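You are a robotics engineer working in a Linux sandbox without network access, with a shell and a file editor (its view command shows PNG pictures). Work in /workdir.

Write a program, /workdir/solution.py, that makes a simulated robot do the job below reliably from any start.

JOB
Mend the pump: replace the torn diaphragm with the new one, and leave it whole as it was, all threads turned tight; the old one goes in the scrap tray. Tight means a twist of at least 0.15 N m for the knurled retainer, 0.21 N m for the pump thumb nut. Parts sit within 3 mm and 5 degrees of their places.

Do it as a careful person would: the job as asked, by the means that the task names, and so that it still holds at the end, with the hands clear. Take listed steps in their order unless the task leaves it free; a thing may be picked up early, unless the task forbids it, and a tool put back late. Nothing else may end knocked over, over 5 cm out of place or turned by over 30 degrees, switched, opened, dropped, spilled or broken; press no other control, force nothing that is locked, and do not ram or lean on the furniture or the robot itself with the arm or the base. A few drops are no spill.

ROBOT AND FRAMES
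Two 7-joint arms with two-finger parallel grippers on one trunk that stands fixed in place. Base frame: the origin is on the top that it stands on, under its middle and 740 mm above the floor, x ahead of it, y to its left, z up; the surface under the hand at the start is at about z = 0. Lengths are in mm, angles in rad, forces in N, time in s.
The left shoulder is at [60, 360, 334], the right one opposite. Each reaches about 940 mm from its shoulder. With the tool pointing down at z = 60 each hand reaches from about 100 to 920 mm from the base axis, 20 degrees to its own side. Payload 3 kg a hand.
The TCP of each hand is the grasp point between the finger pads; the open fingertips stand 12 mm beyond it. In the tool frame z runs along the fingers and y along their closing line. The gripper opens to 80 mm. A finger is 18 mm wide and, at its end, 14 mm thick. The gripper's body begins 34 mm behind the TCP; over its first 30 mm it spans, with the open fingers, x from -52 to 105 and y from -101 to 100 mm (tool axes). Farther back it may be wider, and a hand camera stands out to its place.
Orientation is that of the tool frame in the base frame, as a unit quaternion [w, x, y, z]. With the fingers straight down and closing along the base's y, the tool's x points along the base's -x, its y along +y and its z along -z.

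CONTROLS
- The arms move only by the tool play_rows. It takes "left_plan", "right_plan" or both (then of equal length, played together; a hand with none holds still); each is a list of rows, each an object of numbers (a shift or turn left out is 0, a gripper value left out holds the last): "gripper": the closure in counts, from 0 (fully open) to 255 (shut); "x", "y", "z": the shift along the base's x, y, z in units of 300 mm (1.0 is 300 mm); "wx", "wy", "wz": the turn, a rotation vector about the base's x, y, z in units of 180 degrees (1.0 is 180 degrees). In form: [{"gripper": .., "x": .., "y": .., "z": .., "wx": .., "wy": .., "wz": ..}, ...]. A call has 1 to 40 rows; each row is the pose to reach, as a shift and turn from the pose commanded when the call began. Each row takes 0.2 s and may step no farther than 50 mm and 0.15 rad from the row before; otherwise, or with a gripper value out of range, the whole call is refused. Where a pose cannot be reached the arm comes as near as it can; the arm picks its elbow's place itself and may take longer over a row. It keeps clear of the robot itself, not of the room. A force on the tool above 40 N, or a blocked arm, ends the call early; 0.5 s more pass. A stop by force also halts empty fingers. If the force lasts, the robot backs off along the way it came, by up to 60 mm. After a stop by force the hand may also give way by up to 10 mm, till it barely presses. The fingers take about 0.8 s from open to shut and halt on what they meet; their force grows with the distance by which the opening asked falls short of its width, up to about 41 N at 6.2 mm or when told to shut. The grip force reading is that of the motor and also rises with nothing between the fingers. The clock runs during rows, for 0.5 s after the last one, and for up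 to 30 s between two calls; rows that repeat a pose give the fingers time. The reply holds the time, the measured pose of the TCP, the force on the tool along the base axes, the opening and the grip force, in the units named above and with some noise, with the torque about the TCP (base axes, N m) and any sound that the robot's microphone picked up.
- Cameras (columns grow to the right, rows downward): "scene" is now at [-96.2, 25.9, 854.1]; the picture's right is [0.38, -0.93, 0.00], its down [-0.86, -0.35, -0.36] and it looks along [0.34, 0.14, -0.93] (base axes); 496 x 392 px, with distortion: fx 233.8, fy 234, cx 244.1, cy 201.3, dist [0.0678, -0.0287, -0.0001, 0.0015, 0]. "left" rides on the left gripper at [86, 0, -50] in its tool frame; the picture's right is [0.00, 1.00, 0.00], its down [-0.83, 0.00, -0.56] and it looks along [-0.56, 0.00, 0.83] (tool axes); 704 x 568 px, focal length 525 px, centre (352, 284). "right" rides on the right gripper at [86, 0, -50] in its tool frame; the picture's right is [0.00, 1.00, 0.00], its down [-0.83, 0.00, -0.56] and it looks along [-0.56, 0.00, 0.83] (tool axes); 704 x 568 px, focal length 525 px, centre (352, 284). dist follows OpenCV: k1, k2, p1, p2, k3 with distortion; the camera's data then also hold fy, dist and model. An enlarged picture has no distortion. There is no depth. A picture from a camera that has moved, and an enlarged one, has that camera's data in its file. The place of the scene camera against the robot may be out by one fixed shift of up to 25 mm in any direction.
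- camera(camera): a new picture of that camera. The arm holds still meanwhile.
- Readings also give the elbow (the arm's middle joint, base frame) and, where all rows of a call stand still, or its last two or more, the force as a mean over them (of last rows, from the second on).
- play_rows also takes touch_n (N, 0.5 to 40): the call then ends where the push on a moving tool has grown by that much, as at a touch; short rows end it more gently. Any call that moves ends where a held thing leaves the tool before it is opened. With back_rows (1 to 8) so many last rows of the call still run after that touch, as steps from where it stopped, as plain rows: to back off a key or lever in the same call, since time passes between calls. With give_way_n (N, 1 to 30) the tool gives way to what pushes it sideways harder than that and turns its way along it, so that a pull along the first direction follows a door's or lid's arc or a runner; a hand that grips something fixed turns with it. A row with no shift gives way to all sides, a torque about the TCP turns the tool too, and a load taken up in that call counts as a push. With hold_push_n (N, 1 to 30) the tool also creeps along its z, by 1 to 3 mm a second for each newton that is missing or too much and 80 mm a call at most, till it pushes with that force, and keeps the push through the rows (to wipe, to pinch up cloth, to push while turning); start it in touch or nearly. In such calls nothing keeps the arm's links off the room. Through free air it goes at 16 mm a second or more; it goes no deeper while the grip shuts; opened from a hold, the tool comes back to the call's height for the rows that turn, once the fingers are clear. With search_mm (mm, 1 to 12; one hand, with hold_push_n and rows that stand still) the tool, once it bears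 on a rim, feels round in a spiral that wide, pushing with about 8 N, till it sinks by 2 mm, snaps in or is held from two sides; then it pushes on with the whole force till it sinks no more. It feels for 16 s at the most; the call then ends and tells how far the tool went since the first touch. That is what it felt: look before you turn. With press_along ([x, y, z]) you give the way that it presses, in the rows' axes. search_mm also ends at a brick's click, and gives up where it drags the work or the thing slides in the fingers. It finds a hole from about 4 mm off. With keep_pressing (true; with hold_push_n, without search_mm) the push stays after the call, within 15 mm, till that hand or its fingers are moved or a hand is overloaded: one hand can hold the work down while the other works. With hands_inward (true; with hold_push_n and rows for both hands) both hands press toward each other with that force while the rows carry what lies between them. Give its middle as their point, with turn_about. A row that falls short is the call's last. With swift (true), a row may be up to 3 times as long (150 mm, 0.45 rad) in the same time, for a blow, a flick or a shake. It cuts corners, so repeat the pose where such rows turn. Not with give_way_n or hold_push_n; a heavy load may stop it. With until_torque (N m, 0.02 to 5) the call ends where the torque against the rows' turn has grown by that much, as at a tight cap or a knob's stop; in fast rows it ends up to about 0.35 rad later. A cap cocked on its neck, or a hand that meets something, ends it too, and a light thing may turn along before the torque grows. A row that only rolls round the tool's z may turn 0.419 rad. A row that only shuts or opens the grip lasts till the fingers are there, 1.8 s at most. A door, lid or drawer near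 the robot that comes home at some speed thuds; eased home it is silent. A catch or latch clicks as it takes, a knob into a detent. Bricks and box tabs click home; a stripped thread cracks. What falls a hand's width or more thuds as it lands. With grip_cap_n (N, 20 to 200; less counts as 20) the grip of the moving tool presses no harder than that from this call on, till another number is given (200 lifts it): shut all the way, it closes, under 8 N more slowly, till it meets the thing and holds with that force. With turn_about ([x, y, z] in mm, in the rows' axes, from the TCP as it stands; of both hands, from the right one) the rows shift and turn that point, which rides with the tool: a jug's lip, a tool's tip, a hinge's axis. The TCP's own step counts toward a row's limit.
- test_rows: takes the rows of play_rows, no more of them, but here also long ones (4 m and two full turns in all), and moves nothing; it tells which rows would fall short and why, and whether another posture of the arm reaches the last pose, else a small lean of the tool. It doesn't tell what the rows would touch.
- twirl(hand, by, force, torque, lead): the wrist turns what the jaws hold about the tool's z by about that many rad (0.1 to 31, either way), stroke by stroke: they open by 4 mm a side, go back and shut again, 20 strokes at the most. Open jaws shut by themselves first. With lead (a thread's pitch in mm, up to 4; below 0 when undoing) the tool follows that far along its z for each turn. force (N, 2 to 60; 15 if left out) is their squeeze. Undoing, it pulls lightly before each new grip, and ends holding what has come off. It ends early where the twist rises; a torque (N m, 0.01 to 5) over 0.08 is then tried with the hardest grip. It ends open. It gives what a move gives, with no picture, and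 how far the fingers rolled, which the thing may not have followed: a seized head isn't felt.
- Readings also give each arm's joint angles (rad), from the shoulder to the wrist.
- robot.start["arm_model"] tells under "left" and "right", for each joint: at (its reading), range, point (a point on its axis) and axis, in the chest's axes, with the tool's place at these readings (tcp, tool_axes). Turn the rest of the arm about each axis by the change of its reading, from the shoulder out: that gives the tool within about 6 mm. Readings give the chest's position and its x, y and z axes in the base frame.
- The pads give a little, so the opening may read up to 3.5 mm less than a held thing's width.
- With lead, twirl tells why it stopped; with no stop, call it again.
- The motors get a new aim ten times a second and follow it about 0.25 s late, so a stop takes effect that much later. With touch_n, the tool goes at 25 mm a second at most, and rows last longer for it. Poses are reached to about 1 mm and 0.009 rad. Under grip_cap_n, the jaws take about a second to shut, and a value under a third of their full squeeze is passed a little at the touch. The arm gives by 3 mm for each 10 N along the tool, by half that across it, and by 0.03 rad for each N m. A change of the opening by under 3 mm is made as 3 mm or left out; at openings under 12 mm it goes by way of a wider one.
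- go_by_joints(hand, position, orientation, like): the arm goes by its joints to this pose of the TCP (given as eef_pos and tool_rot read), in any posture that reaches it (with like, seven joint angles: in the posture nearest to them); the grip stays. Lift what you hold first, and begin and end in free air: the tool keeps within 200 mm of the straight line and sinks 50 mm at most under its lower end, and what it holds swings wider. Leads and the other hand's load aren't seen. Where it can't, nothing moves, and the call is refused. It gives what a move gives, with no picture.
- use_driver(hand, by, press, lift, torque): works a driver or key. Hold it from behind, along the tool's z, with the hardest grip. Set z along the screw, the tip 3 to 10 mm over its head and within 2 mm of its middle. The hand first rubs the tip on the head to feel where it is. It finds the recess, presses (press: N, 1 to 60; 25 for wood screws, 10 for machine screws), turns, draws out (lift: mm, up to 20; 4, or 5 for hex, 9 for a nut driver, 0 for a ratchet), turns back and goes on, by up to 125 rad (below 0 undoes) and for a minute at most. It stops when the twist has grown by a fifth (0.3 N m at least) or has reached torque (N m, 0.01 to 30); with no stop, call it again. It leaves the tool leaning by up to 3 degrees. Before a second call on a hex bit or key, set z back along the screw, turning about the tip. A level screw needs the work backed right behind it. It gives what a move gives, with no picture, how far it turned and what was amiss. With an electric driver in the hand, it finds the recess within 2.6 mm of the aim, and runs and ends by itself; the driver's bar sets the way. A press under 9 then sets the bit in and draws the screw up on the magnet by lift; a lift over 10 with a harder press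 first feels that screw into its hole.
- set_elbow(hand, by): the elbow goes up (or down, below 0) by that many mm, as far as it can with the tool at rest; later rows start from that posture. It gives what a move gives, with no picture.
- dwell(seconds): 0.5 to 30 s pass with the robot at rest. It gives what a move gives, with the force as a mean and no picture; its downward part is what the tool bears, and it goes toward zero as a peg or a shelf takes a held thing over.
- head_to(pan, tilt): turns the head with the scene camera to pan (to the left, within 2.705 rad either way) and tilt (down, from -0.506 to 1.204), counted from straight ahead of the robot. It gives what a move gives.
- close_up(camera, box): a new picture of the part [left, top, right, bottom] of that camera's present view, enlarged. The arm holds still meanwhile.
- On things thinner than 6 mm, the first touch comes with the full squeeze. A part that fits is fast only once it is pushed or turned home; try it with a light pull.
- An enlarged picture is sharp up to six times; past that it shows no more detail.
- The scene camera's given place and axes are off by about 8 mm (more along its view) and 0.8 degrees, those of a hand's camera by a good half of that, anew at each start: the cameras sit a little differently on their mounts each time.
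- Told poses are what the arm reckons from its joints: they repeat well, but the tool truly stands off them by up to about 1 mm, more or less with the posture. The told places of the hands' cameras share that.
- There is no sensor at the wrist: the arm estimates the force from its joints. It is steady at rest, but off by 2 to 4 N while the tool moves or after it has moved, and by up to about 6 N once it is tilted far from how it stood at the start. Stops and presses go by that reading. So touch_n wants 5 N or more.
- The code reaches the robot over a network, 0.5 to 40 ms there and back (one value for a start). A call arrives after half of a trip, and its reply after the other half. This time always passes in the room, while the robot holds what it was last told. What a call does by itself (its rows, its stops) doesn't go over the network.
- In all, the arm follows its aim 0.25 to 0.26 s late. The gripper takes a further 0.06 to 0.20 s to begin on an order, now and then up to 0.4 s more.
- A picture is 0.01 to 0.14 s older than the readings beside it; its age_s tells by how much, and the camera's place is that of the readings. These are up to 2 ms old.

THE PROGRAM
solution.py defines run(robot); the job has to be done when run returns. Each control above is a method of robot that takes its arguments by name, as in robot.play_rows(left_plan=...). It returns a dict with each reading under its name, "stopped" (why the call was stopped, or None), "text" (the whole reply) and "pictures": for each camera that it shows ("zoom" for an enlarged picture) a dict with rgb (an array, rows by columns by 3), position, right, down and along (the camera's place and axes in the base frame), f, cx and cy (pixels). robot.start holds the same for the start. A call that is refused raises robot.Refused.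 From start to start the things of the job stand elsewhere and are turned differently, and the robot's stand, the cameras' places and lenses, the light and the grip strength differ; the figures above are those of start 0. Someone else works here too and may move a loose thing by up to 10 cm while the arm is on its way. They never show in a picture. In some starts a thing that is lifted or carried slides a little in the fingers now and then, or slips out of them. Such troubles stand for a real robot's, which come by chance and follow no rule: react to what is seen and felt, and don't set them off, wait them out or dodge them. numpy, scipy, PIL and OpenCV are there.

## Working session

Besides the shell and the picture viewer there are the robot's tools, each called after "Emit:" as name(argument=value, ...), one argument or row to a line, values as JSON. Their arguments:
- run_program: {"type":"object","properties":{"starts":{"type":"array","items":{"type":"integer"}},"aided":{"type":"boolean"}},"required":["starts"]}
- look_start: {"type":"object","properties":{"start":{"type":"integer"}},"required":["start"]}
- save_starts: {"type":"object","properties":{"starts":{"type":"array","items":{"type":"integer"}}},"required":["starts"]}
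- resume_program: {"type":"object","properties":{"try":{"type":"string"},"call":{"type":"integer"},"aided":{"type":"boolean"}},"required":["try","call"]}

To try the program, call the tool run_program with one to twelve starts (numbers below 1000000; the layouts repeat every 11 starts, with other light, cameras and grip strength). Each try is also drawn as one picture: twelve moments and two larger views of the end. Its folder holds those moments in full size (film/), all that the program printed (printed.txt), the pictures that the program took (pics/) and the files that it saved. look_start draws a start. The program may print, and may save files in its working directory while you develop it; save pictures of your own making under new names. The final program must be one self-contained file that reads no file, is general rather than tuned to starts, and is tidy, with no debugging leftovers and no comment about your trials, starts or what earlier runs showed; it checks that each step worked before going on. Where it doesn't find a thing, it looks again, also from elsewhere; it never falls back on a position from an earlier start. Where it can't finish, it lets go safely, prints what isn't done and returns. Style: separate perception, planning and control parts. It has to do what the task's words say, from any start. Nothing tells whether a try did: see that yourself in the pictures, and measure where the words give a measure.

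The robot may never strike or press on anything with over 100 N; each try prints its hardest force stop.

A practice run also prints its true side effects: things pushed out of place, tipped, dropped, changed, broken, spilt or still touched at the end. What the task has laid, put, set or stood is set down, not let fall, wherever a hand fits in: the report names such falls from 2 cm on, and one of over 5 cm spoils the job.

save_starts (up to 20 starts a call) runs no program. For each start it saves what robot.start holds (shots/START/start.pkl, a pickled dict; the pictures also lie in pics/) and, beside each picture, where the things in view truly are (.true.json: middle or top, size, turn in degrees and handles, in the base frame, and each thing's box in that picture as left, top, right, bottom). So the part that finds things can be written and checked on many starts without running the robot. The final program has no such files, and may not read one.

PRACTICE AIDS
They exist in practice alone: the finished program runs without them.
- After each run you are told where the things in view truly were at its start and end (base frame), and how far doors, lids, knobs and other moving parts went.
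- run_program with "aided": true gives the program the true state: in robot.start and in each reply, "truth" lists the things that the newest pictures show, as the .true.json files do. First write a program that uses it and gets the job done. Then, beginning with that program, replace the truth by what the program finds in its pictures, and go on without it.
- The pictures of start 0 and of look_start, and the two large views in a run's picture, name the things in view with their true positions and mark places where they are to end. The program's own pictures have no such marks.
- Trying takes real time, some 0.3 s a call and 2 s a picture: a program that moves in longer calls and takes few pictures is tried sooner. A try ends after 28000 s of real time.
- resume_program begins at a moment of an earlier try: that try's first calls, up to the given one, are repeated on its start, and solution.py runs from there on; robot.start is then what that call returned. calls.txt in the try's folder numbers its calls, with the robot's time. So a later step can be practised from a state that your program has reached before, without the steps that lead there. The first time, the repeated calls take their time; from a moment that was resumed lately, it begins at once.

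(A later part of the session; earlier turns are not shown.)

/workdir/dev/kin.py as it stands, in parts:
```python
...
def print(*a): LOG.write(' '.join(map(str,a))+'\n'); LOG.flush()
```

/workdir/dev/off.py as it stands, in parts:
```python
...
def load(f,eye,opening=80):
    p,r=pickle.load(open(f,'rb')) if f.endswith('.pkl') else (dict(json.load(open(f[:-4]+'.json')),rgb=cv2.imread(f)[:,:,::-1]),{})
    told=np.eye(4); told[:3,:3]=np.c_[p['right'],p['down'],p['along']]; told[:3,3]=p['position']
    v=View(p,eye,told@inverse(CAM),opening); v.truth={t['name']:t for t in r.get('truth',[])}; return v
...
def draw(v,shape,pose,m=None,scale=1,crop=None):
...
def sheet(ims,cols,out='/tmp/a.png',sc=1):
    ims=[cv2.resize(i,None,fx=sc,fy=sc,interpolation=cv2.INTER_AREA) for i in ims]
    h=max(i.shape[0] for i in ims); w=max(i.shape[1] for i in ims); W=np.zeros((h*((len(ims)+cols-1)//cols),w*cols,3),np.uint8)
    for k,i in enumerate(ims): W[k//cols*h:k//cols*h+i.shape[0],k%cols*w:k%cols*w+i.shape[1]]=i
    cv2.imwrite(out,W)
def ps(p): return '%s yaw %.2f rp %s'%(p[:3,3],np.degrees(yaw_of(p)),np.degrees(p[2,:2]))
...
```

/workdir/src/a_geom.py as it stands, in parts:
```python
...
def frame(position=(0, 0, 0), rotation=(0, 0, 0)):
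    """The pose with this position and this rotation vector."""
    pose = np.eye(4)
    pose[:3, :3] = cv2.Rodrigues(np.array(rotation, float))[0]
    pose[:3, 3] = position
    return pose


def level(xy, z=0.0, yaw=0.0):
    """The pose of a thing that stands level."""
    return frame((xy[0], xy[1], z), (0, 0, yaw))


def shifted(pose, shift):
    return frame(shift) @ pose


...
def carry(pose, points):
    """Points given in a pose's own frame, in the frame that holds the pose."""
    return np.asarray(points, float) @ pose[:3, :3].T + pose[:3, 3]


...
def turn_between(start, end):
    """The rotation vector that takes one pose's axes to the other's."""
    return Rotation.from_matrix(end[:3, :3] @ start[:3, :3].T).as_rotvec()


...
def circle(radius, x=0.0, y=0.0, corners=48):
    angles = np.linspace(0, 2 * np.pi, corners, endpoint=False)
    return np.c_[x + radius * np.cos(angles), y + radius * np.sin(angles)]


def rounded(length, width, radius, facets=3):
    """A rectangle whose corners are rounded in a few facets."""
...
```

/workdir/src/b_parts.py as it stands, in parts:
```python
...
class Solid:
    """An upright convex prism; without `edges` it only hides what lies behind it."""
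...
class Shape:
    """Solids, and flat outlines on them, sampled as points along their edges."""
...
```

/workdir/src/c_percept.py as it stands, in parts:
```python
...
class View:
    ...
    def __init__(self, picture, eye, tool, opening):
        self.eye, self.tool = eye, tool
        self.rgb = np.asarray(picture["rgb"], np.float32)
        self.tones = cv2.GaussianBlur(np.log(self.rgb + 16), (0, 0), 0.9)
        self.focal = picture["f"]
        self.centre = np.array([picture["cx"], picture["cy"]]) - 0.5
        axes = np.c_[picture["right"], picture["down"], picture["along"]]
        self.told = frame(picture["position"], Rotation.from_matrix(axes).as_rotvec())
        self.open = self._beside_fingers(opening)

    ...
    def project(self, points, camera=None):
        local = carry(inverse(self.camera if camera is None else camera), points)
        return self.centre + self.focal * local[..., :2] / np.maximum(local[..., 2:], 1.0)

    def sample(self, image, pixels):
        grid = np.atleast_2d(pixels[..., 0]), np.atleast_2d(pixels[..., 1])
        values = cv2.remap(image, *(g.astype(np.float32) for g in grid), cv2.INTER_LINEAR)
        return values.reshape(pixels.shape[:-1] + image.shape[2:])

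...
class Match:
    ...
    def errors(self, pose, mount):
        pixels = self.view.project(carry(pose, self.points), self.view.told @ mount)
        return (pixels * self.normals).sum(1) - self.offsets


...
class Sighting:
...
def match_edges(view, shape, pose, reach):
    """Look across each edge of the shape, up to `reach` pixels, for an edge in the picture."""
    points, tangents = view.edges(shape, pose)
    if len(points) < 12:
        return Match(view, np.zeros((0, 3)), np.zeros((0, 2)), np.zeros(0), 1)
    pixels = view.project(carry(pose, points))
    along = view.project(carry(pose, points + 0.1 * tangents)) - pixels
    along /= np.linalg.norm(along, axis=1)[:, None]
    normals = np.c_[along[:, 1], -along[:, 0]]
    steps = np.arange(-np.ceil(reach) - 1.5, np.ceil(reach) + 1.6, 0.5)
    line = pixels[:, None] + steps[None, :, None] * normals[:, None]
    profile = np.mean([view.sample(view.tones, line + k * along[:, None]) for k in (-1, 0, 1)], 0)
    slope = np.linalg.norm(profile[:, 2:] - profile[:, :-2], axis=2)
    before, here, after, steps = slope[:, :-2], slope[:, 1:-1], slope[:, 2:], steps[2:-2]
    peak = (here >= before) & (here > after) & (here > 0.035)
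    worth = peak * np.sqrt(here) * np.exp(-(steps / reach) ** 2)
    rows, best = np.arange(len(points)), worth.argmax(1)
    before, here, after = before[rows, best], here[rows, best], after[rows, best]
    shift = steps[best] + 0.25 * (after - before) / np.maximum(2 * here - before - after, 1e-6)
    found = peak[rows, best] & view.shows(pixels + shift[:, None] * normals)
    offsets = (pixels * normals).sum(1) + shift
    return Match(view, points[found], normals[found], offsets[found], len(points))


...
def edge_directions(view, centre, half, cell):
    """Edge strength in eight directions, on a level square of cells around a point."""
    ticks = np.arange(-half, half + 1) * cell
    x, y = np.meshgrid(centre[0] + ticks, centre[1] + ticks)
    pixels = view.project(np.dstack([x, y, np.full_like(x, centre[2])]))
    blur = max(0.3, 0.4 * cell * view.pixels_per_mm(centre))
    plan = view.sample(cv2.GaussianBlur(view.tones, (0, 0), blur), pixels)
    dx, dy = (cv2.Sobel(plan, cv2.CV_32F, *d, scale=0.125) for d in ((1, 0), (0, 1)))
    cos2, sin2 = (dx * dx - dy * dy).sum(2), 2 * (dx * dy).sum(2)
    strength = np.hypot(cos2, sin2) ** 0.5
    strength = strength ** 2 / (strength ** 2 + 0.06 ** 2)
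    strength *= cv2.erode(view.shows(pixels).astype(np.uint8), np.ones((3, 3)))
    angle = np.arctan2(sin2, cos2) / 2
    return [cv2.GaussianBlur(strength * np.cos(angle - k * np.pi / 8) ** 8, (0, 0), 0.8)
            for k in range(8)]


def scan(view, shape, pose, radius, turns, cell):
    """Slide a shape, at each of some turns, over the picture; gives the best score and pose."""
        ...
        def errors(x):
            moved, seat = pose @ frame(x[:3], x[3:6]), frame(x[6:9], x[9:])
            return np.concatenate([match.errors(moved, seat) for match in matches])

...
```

View /tmp/b.png

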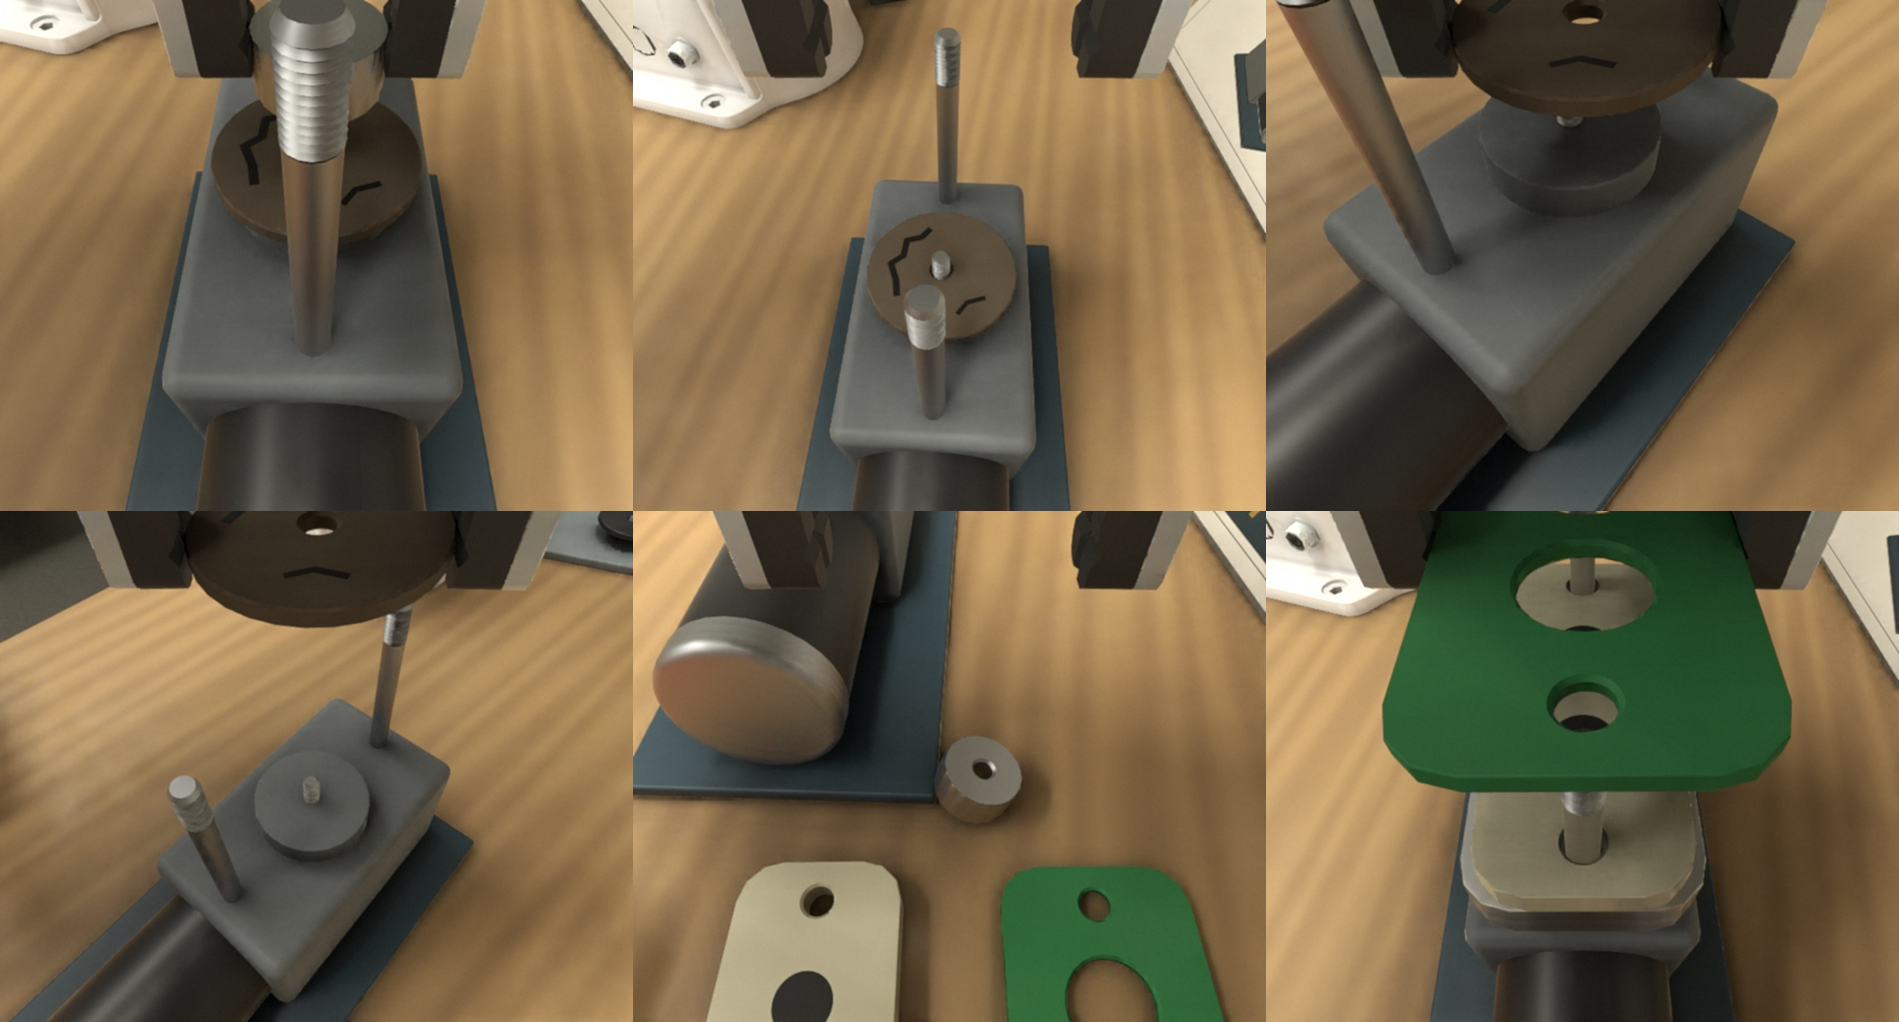

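```bash
cd /workdir && cat > dev/dims.py <<'E'
exec(open('/workdir/dev/off.py').read())
from scipy.optimize import least_squares
eye=Eye(); eye.mount=frame((0,0,0.001))
def R(n,name,op=80): return load('/workdir/runs/%s_start8/%s.pkl'%(n,name),eye,op)
D=dict(hL=112,hW=50,hR=12,hole=4.5,hx=44,gL=112,gW=56,gR=12,gh=12,ghx=17,vL=112,vW=48,vR=12,vd=8,vdx=17,cL=112,cW=56,cR=12,ch=20,nr=14.3,nz=5,nh=4,rr=13.3,rh=3,dr=26,
 bx0=-65,bx1=155,bw=55,bz=4,sr=3.2,sz=142,kx=58,kw=32,kz=66,seat=22,seatz=78)
holes=lambda d,z:[(circle(d['hole'],x*d['hx']),z-0.7) for x in(-1,1)]
studs=lambda d,z:[Solid(circle(4,x*44,corners=12),-z,142-z,False) for x in(-1,1)]
SH=dict(
 head=lambda d:([Solid(rounded(d['hL'],d['hW'],d['hR']),0,20)],holes(d,20)),
 headn=lambda d:([Solid(rounded(d['hL'],d['hW'],d['hR']),0,20)]+[Solid(circle(d['nr'],x*d['hx']),20+d['nz'],37) for x in(-1,1)],[(circle(d['nh'],x*d['hx']),37) for x in(-1,1)]),
 gasket=lambda d:([Solid(rounded(d['gL'],d['gW'],d['gR']),0,4)],holes(d,4)+[(circle(d['gh'],x*d['ghx']),3.3) for x in(-1,1)]),
 valve=lambda d:([Solid(rounded(d['vL'],d['vW'],d['vR']),0,9)],holes(d,9)+[(circle(d['vd'],x*d['vdx']),9) for x in(-1,1)]),
 chamber=lambda d:([Solid(rounded(d['cL'],d['cW'],d['cR']),0,16)],holes(d,16)+[(circle(d['ch']),15.3)]),
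 nut=lambda d:([Solid(circle(d['nr']),d['nz'],17)],[(circle(d['nh']),17)]),
 ret=lambda d:([Solid(circle(d['rr']),0,13)],[(circle(d['rh']),13)]),
 disc=lambda d:([Solid(circle(d['dr']),0,4)],[]),
 pump=lambda d:([Solid(box(d['bx0'],d['bx1'],-d['bw'],d['bw']),0,d['bz']),Solid(box(-58,58,-32,32),4,66,False),Solid(box(58,146,-28,28),10,66,False),Solid(rounded(112,56,12),82,131,False)],[]),
 studs=lambda d:([Solid(circle(4,x*44,corners=12),66,140,False) for x in(-1,1)],[(circle(d['sr'],x*d['hx']),d['sz']) for x in(-1,1)]),
)
th=np.radians(-83); c=(229.2,123.4)
O=dict(H=level(c,111,th),G=level(c,107,th),V=level(c,98,th),C=level(c,82,th),P=level(c,0,th),Rt=level(c,82,th),Dt=level(c,78,th),H2=level((449,-130.5),0,th),C2=level((540,-131),0,th),G2=level((351,-100),0,th),V2=level((271,-110),0,th),N1=level((330,-192),0,0),N2=level((389,-190),0,0))
VW={}
OBS=[]
def ob(run,name,*items):
    VW[name]=R(run,name)
    for o,s in items: OBS.append((name,o,s))
for n in('cal0','cal1','full_h','full_t'): ob('012',n,('H','headn'),('P','pump'))
for n in('head_h','head_t'): ob('012',n,('H','head'),('P','pump'),('P','studs'))
for n in('gasket_h','gasket_t'): ob('012',n,('G','gasket'),('P','pump'),('P','studs'))
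for n in('valve_h','valve_t'): ob('013',n,('V','valve'),('P','studs'))
for n in('chamber_h','chamber_t'): ob('013',n,('C','chamber'),('P','studs'))
for n in('bare_h','bare_t','side0','side1'): ob('013',n,('Rt','ret'),('Dt','disc'),('P','studs'))
ob('012','park450_-130',('H2','head'),('N2','nut')); ob('012','park330_-190',('N1','nut')); ob('012','park390_-190',('N2','nut'),('N1','nut'))
ob('013','park540_-130',('C2','chamber'),('H2','head')); ob('013','park350_-100',('G2','gasket')); ob('013','park270_-110',('V2','valve'),('G2','gasket'))
for n in VW:
    if n.endswith('_t'): VW[n].open[3:-3,3:-3]=1
class Sh(Shape):
    @staticmethod
    def _sample(outline,z,spacing):
        n=160 if len(outline)<20 else 48
        sides=np.roll(outline,-1,0)-outline; l=np.linalg.norm(sides,axis=1)
        return Shape._sample(outline,z,l.sum()/(n+.5))
dk=list(D); ok=list(O); vk=list(VW)
def unpack(x):
    d=dict(zip(dk,np.array([D[k] for k in dk])+x[:len(dk)]*2)); x=x[len(dk):]
    o={k:O[k]@frame((3*x[3*i],3*x[3*i+1],0),(0,0,.03*x[3*i+2])) for i,k in enumerate(ok)}; x=x[3*len(ok):]
    m=frame(3*x[:3],.008*x[3:6]); x=x[6:]
    j={k:frame(0.15*x[6*i:6*i+3],0.0005*x[6*i+3:6*i+6]) for i,k in enumerate(vk)}
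    return d,o,m,j
x=np.zeros(len(dk)+3*len(ok)+6+6*len(vk)); i0=len(dk)+3*len(ok); x[i0:i0+6]=np.r_[np.array([0.7,0.5,-4])/3*[1,1,-1]*0,0,0,0]
# initial mount from head
ss=[]
for n in('cal0','cal1','full_h'):
    S=Shape(*SH['headn'](D)); sc,p=scan(VW[n],S,O['H'],15,[0],1.0); ss.append(fit(VW[n],S,p,(5,5,5,0,0,.05),2.5))
r=least_squares(lambda y:np.r_[np.concatenate([s.match.errors(O['H']@frame((y[6],y[7],0),(0,0,y[8]*.02)),frame(3*y[:3],.008*y[3:6])) for s in ss]),y],np.zeros(9),loss='soft_l1'); x[i0:i0+6]=r.x[:6]; print(r.x)
for reach in (6,4,3,2,2):
    d,o,m,j=unpack(x); shapes={k:Sh(*f(d)) for k,f in SH.items()}; M=[]
    for n,a,s in OBS:
        eye.mount=j[n]@m; mm=match_edges(VW[n],shapes[s],o[a],reach*(2 if n.endswith('_t') else 1))
        idx=np.array([np.argmin(np.abs(shapes[s].points-p).sum(1)) for p in mm.points],int); M.append((n,a,s,mm,idx))
    def res(x):
        d,o,m,j=unpack(x); sh={k:Sh(*f(d)).points for k,f in SH.items()}
        e=np.concatenate([((mm.view.project(carry(o[a],sh[s][idx]),mm.view.told@j[n]@m)*mm.normals).sum(1)-mm.offsets)/(2 if n.endswith('_t') else 1) for n,a,s,mm,idx in M])
        return e
    for it in range(3):
        e=res(x); J=np.array([(res(x+1e-3*k)-e)/1e-3 for k in np.eye(len(x))]).T; w=1/(1+(e/max(.6,reach/3))**2)**2
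        x=x-np.linalg.solve(J.T@(w[:,None]*J)+np.eye(len(x)),J.T@(w*e)+x)
    print(reach,np.median(np.abs(e)),len(e))
d,o,m,j=unpack(x); print({k:round(float(v),2) for k,v in d.items()}); print(m[:3,3],np.degrees(turn_between(np.eye(4),m)))
for k in o: print(k,ps(o[k]))
for k in j: print(k,j[k][:3,3],np.degrees(turn_between(np.eye(4),j[k])))
pickle.dump(m,open('/workdir/dev/mount8.pkl','wb'))
ims=[]
for n in('cal0','full_t','head_t','gasket_t','bare_t','side0'):
    eye.mount=j[n]@m; im=None
    for nn,a,s,mm,idx in M:
        if nn==n:
            k=draw(VW[n],Sh(*SH[s](d)),o[a],mm); base=draw(VW[n],Sh(*SH[s](d)),shifted(o[a],(9e3,0,0)))
            im=k if im is None else np.where((k!=base).any(2)[...,None],k,im)
    ims.append(im)
sheet(ims,3)
E
time python3 dev/dims.py
```

```text
[ 0.69 -1.2   0.94  0.2  -1.19 -0.2  -1.34 -0.79  0.05]
6 0.7877977994577492 6739
4 0.48690223399682964 6799
3 0.39754047754661315 6707
2 0.3487238119537608 6508
2 0.3443224497009112 6520
{'hL': 113.34, 'hW': 50.17, 'hR': 12.82, 'hole': 4.5, 'hx': 44.22, 'gL': 113.47, 'gW': 56.27, 'gR': 12.41, 'gh': 12.0, 'ghx': 17.0, 'vL': 113.24, 'vW': 48.51, 'vR': 12.24, 'vd': 7.84, 'vdx': 17.18, 'cL': 112.75, 'cW': 56.42, 'cR': 12.24, 'ch': 20.0, 'nr': 14.21, 'nz': 3.39, 'nh': 4.21, 'rr': 13.25, 'rh': 3.19, 'dr': 26.12, 'bx0': -65.76, 'bx1': 155.0, 'bw': 55.12, 'bz': 6.46, 'sr': 3.39, 'sz': 142.07, 'kx': 58.0, 'kw': 32.0, 'kz': 66.0, 'seat': 22.0, 'seatz': 78.0}
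[ 0.74 -2.94  2.45] [ 0.36 -0.1  -0.18]
H [228.38 124.53 111.  ] yaw -82.69 rp [0. 0.]
G [228.34 124.29 107.  ] yaw -82.54 rp [0. 0.]
V [228.36 124.42  98.  ] yaw -82.59 rp [0. 0.]
C [228.   124.07  82.  ] yaw -82.55 rp [0. 0.]
P [228.69 124.01   0.  ] yaw -82.67 rp [0. 0.]
Rt [228.26 124.34  82.  ] yaw -83.00 rp [0. 0.]
Dt [228.39 124.34  78.  ] yaw -83.00 rp [0. 0.]
H2 [ 448.14 -129.95    0.  ] yaw -82.67 rp [0. 0.]
C2 [ 539.3  -129.17    0.  ] yaw -82.60 rp [0. 0.]
G2 [350.51 -99.25   0.  ] yaw -83.07 rp [0. 0.]
V2 [ 269.25 -108.69    0.  ] yaw -82.64 rp [0. 0.]
N1 [ 328.98 -190.88    0.  ] yaw -0.00 rp [0. 0.]
N2 [ 388.33 -189.89    0.  ] yaw -0.00 rp [0. 0.]
cal0 [-0.25  0.2  -0.14] [-0.01 -0.03 -0.02]
cal1 [ 0.17 -0.02 -0.1 ] [ 0.    0.02 -0.03]
full_h [-0.03  0.19 -0.21] [-0.02 -0.01  0.01]
full_t [0.07 0.12 0.06] [-0.02 -0.01  0.  ]
head_h [-0.07 -0.08  0.09] [ 0.01 -0.    0.01]
head_t [0.2  0.09 0.07] [-0.01  0.04  0.01]
gasket_h [-0.1  -0.04  0.11] [ 0.   -0.02  0.  ]
gasket_t [ 0.26 -0.09  0.19] [ 0.01  0.02 -0.  ]
valve_h [ 0.25 -0.21  0.2 ] [0.03 0.02 0.  ]
valve_t [-0.11  0.02 -0.11] [-0.   -0.01  0.  ]
chamber_h [-0.38  0.02 -0.02] [-0.01 -0.04  0.  ]
chamber_t [ 0.11  0.   -0.06] [ 0.    0.02 -0.01]
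bare_h [-0.24  0.03  0.  ] [-0.01 -0.03 -0.  ]
bare_t [-0.04  0.04  0.02] [-0.   -0.01 -0.  ]
side0 [ 0.02 -0.16 -0.09] [ 0.02  0.   -0.  ]
side1 [ 0.15 -0.15  0.07] [ 0.02  0.02 -0.  ]
park450_-130 [0.1  0.04 0.01] [-0.    0.01  0.  ]
park330_-190 [-0.08 -0.2   0.02] [ 0.02 -0.01 -0.  ]
park390_-190 [-0.05  0.22 -0.03] [-0.02 -0.    0.01]
park540_-130 [ 0.01 -0.11  0.08] [ 0.02  0.   -0.  ]
park350_-100 [-0.23  0.19 -0.24] [-0.03 -0.03 -0.  ]
park270_-110 [ 0.23 -0.11  0.11] [0.   0.04 0.01]
real	0m31.690s
user	0m30.029s
sys	0m0.528s
```

View /tmp/a.png

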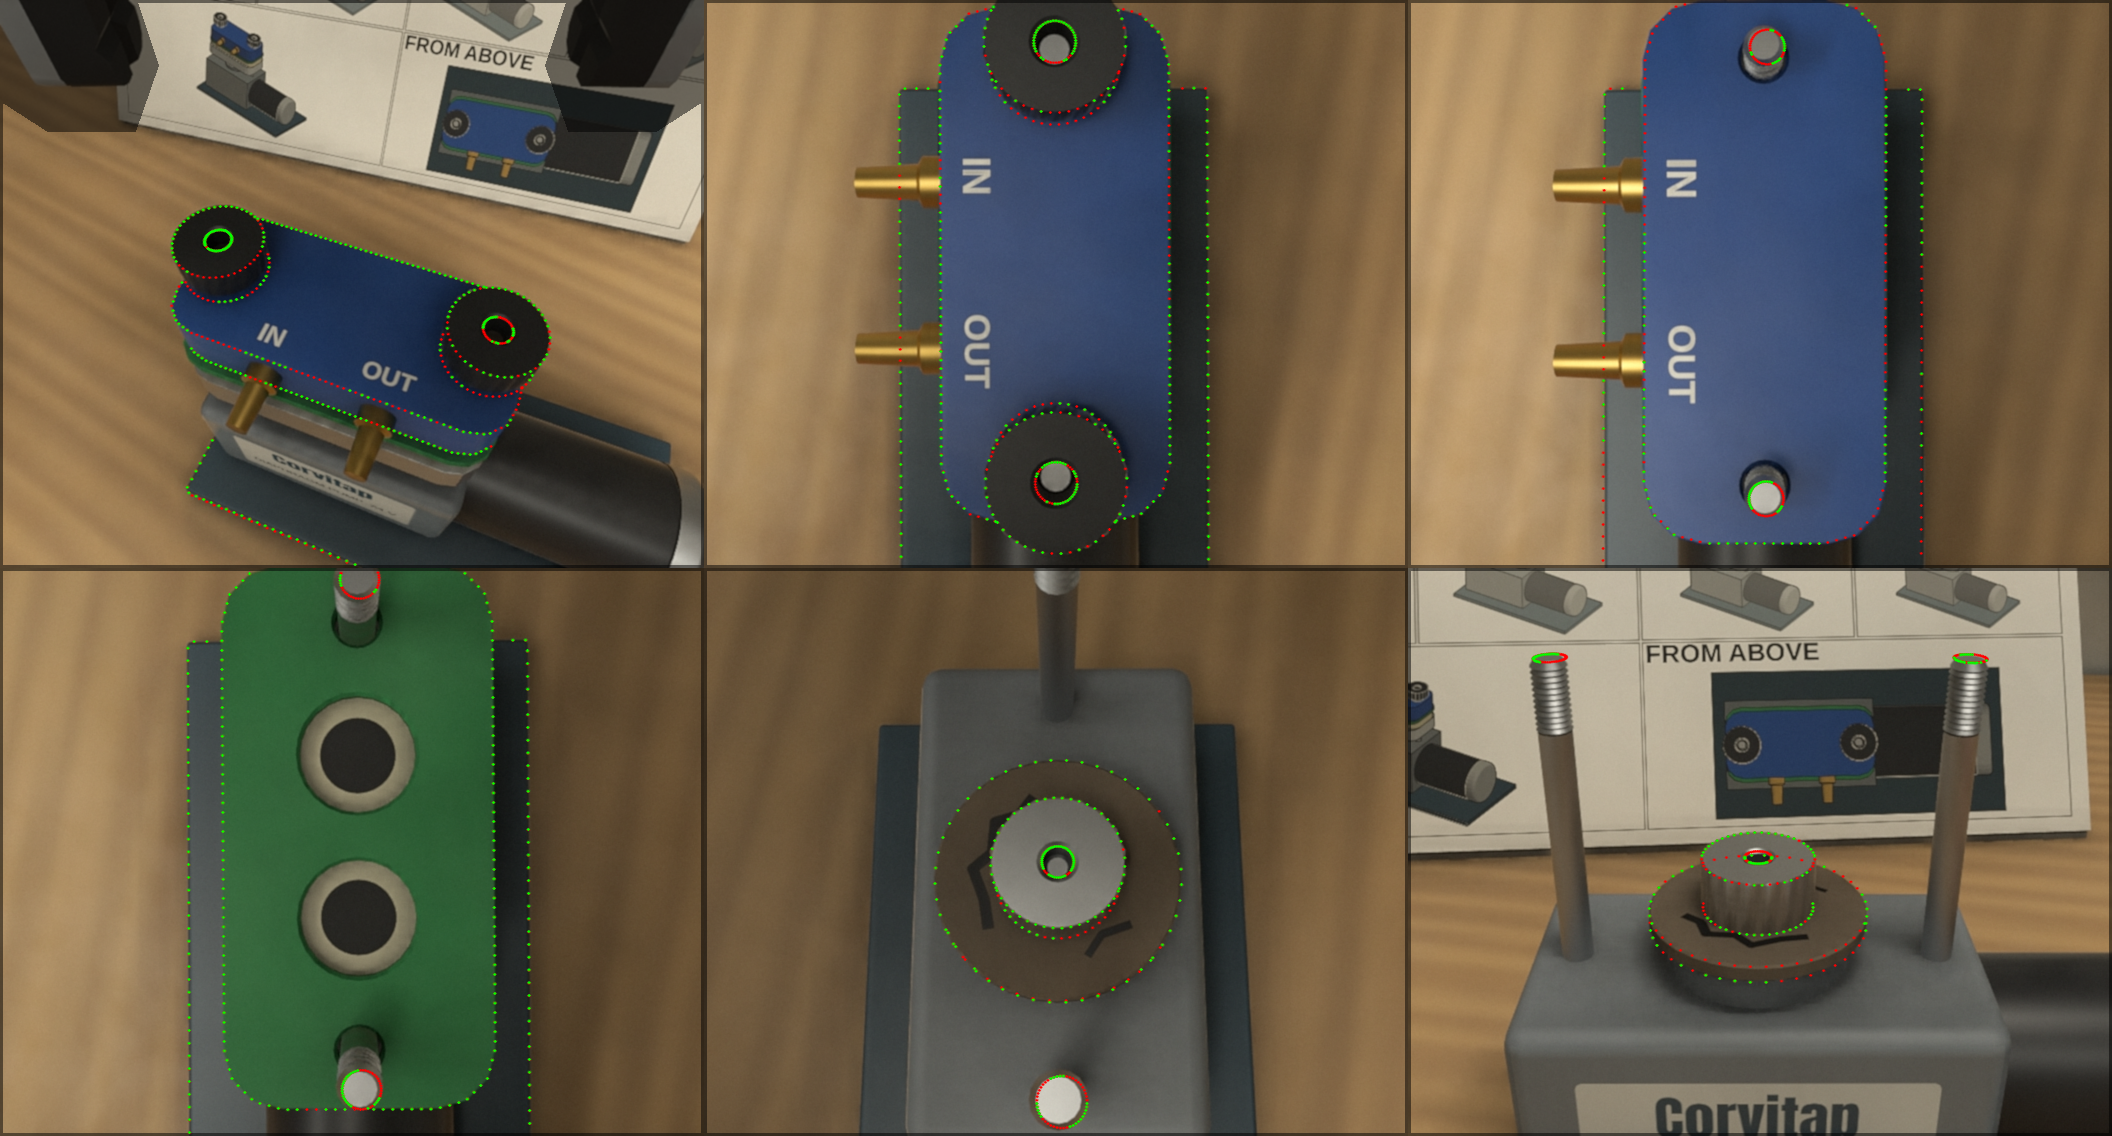

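```bash
cd /workdir && python3 - <<'E'
s=open('src/c_percept.py').read()
s=s.replace("""        self.rgb = np.asarray(picture["rgb"], np.float32)
        self.tones = cv2.GaussianBlur(np.log(self.rgb + 16), (0, 0), 0.9)
""","""        self.rgb = cv2.GaussianBlur(np.asarray(picture["rgb"], np.float32), (0, 0), 0.9)
""")
s=s.replace("""    profile = np.mean([view.sample(view.tones, line + k * along[:, None]) for k in (-1, 0, 1)], 0)
    slope = np.linalg.norm(profile[:, 2:] - profile[:, :-2], axis=2)
""","""    profile = np.mean([view.sample(view.rgb, line + k * along[:, None]) for k in (-1, 0, 1)], 0)
    profile /= profile.mean(1, keepdims=True) + 16
    slope = np.linalg.norm(profile[:, 2:] - profile[:, :-2], axis=2)
""")
s=s.replace("plan = view.sample(cv2.GaussianBlur(view.tones, (0, 0), blur), pixels)","plan = np.log(view.sample(cv2.GaussianBlur(view.rgb, (0, 0), blur), pixels) + 16)")
open('src/c_percept.py','w').write(s)
s=open('dev/dims.py').read()
s=s.replace("z-0.7","z").replace("3.3)","4)").replace("15.3","16").replace("hole=4.5","hole=4.8")
s=s.replace("+x[:len(dk)]*2)","+x[:len(dk)]*np.array([0.01 if k in FIX else 2 for k in dk]))")
s=s.replace("dk=list(D)","FIX='hL hW gL gW vL vW cL cW hx bx0 bx1 bw'.split(); D['dz']=0; D['fs']=0; dk=list(D)")
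s=s.replace("3*x[3*i+1],0)","3*x[3*i+1],d['dz'])")
open('dev/dims.py','w').write(s)
E
python3 dev/dims.py
```

```text
[ 0.67 -1.2   0.99  0.26 -1.15 -0.19 -1.35 -0.79  0.03]
6 0.9314554226000382 8508
4 0.5837851610804421 8579
3 0.48500593380980206 8510
2 0.4384550971617216 8344
2 0.4063331958102623 8355
{'hL': 112.0, 'hW': 50.0, 'hR': 12.08, 'hole': 4.51, 'hx': 44.0, 'gL': 112.0, 'gW': 56.0, 'gR': 11.67, 'gh': 11.86, 'ghx': 16.92, 'vL': 112.0, 'vW': 48.0, 'vR': 11.77, 'vd': 7.89, 'vdx': 17.02, 'cL': 112.0, 'cW': 56.0, 'cR': 12.09, 'ch': 18.79, 'nr': 14.21, 'nz': 3.46, 'nh': 4.23, 'rr': 13.11, 'rh': 3.2, 'dr': 25.99, 'bx0': -65.0, 'bx1': 155.0, 'bw': 55.0, 'bz': 6.55, 'sr': 3.14, 'sz': 141.88, 'kx': 58.0, 'kw': 32.0, 'kz': 66.0, 'seat': 22.0, 'seatz': 78.0, 'dz': 0.73, 'fs': 0.0}
[ 0.64 -2.11  2.75] [ 0.49 -0.05 -0.22]
H [228.3  124.59 111.73] yaw -82.64 rp [0. 0.]
G [228.28 124.4  107.73] yaw -82.50 rp [0. 0.]
V [228.36 124.47  98.73] yaw -82.56 rp [0. 0.]
C [227.77 124.33  82.73] yaw -82.53 rp [0. 0.]
P [228.46 124.5    0.73] yaw -82.65 rp [0. 0.]
Rt [228.23 124.47  82.73] yaw -83.00 rp [0. 0.]
Dt [228.34 124.44  78.73] yaw -83.00 rp [0. 0.]
H2 [ 447.82 -129.72    0.73] yaw -82.69 rp [0. 0.]
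C2 [ 539.25 -129.46    0.73] yaw -82.54 rp [0. 0.]
G2 [350.19 -99.1    0.73] yaw -83.04 rp [0. 0.]
V2 [ 269.47 -108.86    0.73] yaw -82.59 rp [0. 0.]
N1 [ 329.14 -190.8     0.73] yaw 0.00 rp [0. 0.]
N2 [ 388.3  -189.63    0.73] yaw 0.00 rp [0. 0.]
cal0 [-0.2   0.08 -0.18] [-0.   -0.03 -0.01]
cal1 [ 0.09 -0.04 -0.12] [ 0.    0.01 -0.02]
full_h [ 0.03  0.2  -0.2 ] [-0.03 -0.01  0.01]
full_t [ 0.06 -0.02 -0.02] [-0.   -0.01 -0.  ]
head_h [-0.07 -0.09  0.05] [0.01 0.   0.02]
head_t [0.15 0.08 0.1 ] [-0.01  0.04  0.  ]
gasket_h [-0.11 -0.06  0.07] [ 0.   -0.01  0.01]
gasket_t [ 0.19 -0.16  0.21] [ 0.02  0.03 -0.  ]
valve_h [ 0.2  -0.17  0.47] [0.02 0.02 0.  ]
valve_t [-0.19 -0.14  0.05] [ 0.02 -0.02 -0.  ]
chamber_h [-0.25  0.2  -0.  ] [-0.02 -0.03  0.  ]
chamber_t [ 0.25  0.11 -0.  ] [-0.01  0.02  0.  ]
bare_h [-0.24 -0.02 -0.03] [-0.01 -0.03  0.  ]
bare_t [-0.12 -0.04  0.02] [ 0.01 -0.01 -0.  ]
side0 [ 0.04 -0.03 -0.1 ] [ 0.01  0.   -0.01]
side1 [ 0.17 -0.14  0.05] [ 0.02  0.02 -0.01]
park450_-130 [ 0.21  0.03 -0.22] [-0.    0.02  0.01]
park330_-190 [-0.21 -0.2   0.02] [ 0.02 -0.02 -0.  ]
park390_-190 [-0.04  0.32 -0.07] [-0.03  0.    0.01]
park540_-130 [0.03 0.   0.03] [0. 0. 0.]
park350_-100 [-0.08  0.23 -0.21] [-0.03 -0.01  0.  ]
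park270_-110 [ 0.07 -0.16  0.1 ] [ 0.02  0.   -0.01]
```

View /tmp/a.png

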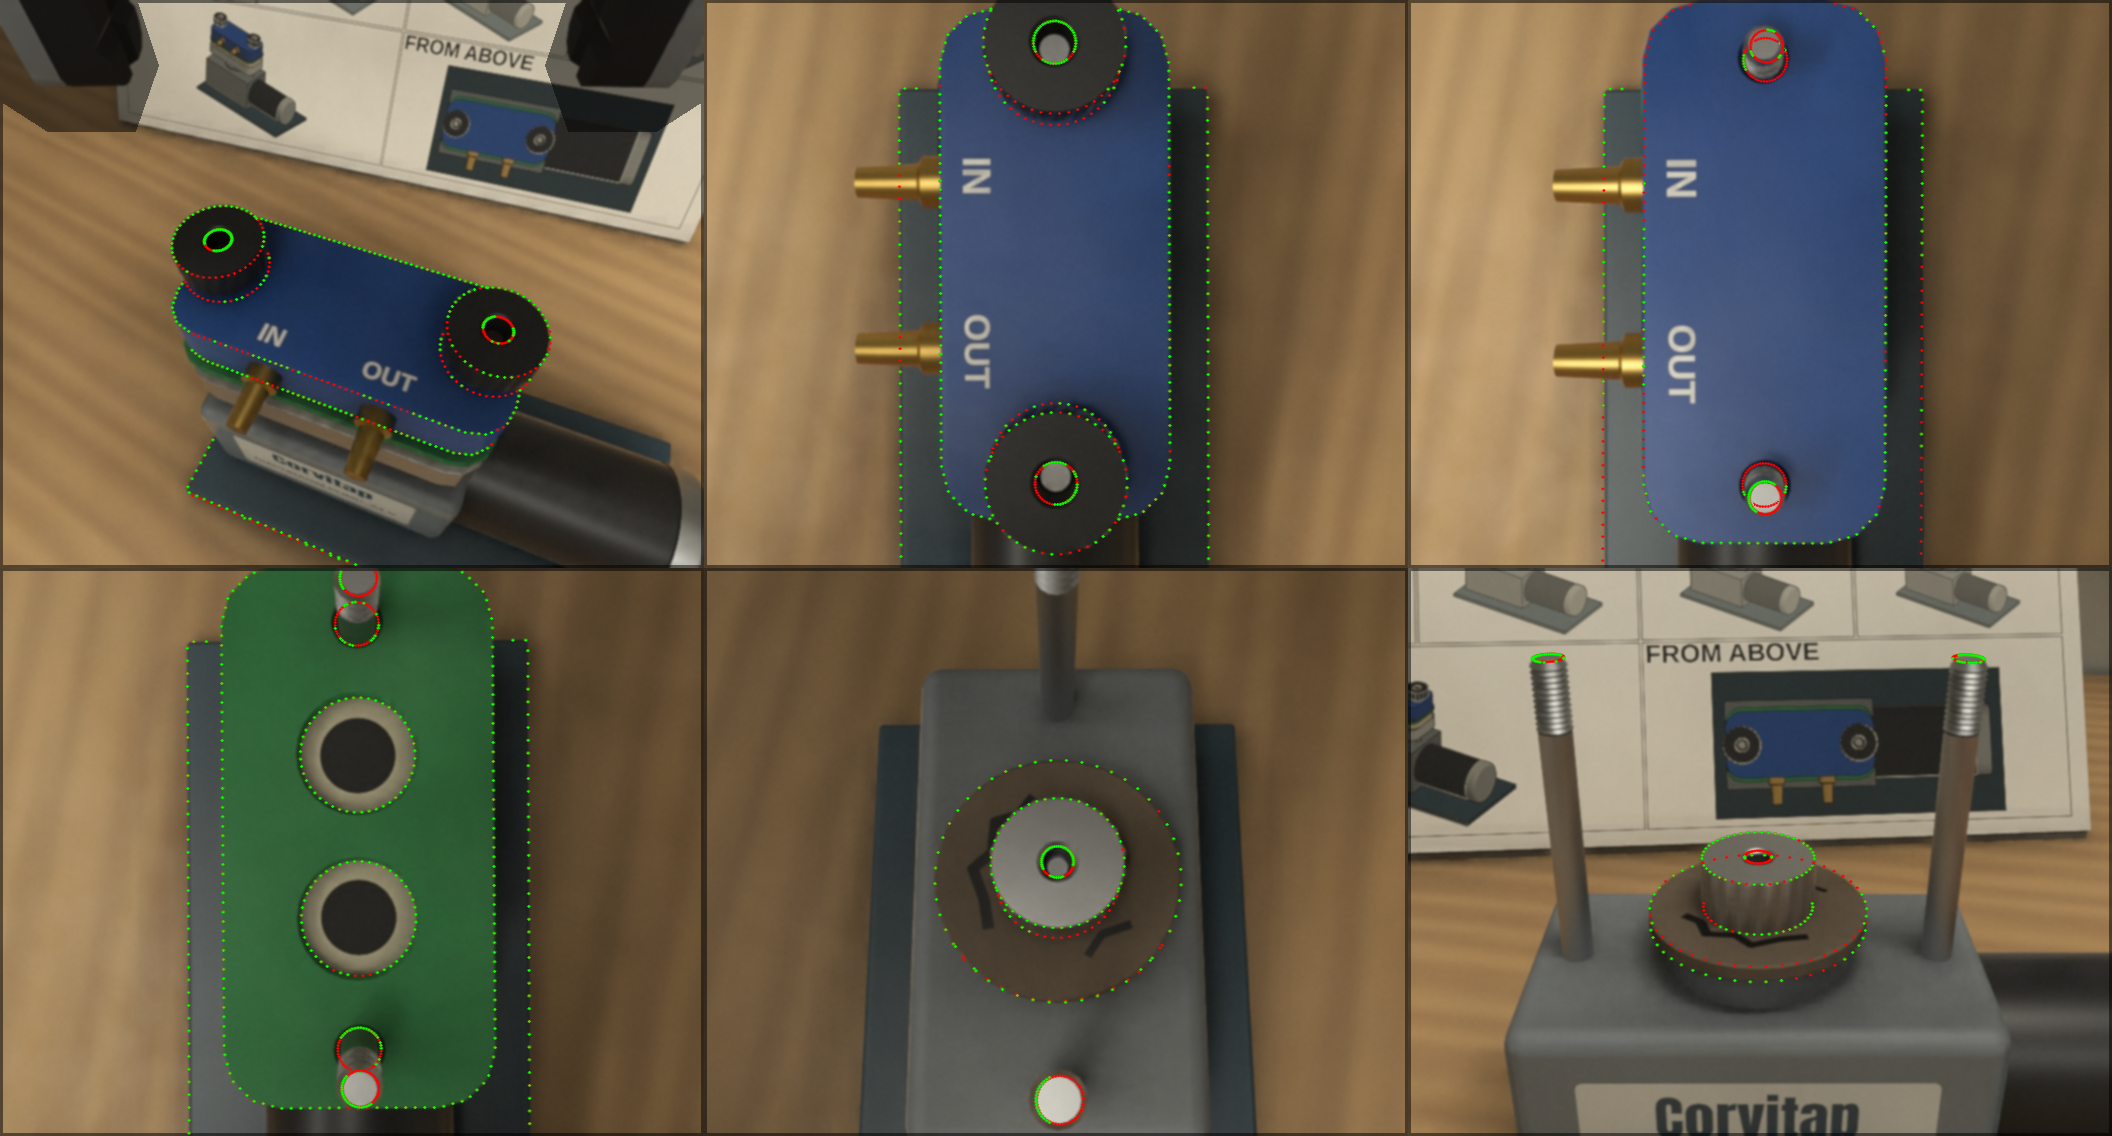

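```bash
cd /workdir
ls runs/021_start11; cat runs/021_start11/printed.txt | tail -20; cat > /tmp/t2.py <<'E'
exec(open('/workdir/dev/off.py').read())
ims=[]
for s in range(11,22):
    d=glob.glob('/workdir/runs/02[12]_start%d'%s)[0]
    for n in 'AB':
        v=load(d+'/survey%s.pkl'%n,Eye()); L=np.log(cv2.GaussianBlur(v.rgb,(0,0),1.5)+4)
        c=np.dstack([L[...,0]-L[...,1],L[...,1]-L[...,2],L[...,1]])
        warm=(c[...,0]>0.1)&(c[...,0]<0.6)&(c[...,1]>0.25)
        med=np.median(c[warm],0); sd=1.5*np.median(np.abs(c[warm]-med),0); print(s,n,med,sd,warm.mean().round(2))
        w=(np.abs(c-med)<(0.1,0.16,1.0)).all(2)
        im=v.rgb[:,:,::-1].astype(np.uint8).copy(); im[w]=im[w]*np.array([1,1.3,0.6]).clip(0,1); ims.append(im[::-1,::-1])
sheet(ims,6,sc=0.48)
E
python3 /tmp/t2.py
```

```text
board.pkl
board.png
calls.txt
film
film.png
h0.pkl
h0.png
h1.pkl
h1.png
l0.pkl
l0.png
l1.pkl
l1.png
l2.pkl
l2.png
l3.pkl
l3.png
ldown.pkl
ldown.png
lgrip.pkl
lgrip.png
log.txt
lput.pkl
lput.png
lup.pkl
lup.png
motor.pkl
motor.png
pics
printed.txt
put0.pkl
put0.png
solution.py
surveyA.pkl
surveyA.png
surveyB.pkl
surveyB.png
up0.pkl
up0.png
11 A [0.2  0.29 4.68] [0.02 0.03 0.15] 0.35
11 B [0.2  0.29 4.75] [0.02 0.03 0.14] 0.42
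12 A [0.23 0.36 4.73] [0.02 0.04 0.18] 0.55
12 B [0.23 0.37 4.58] [0.01 0.03 0.2 ] 0.59
13 A [0.25 0.37 4.54] [0.02 0.04 0.2 ] 0.57
13 B [0.25 0.36 4.65] [0.01 0.03 0.14] 0.6
14 A [0.26 0.36 4.53] [0.02 0.04 0.18] 0.58
14 B [0.26 0.34 4.66] [0.02 0.03 0.13] 0.57
15 A [0.19 0.3  4.57] [0.01 0.03 0.15] 0.48
15 B [0.19 0.3  4.5 ] [0.01 0.03 0.12] 0.51
16 A [0.22 0.29 4.75] [0.01 0.03 0.15] 0.4
16 B [0.22 0.29 4.79] [0.01 0.03 0.15] 0.48
17 A [0.17 0.27 4.48] [0.01 0.01 0.15] 0.22
17 B [0.17 0.26 4.54] [0.01 0.01 0.13] 0.19
18 A [0.15 0.29 4.61] [0.01 0.02 0.14] 0.43
18 B [0.15 0.28 4.63] [0.01 0.02 0.13] 0.42
19 A [0.25 0.33 4.57] [0.01 0.04 0.23] 0.57
19 B [0.24 0.33 4.6 ] [0.01 0.03 0.13] 0.55
20 A [0.19 0.31 4.59] [0.01 0.03 0.2 ] 0.53
20 B [0.19 0.3  4.62] [0.01 0.03 0.12] 0.51
21 A [0.22 0.34 4.54] [0.01 0.04 0.21] 0.52
21 B [0.22 0.35 4.46] [0.01 0.03 0.16] 0.61
```

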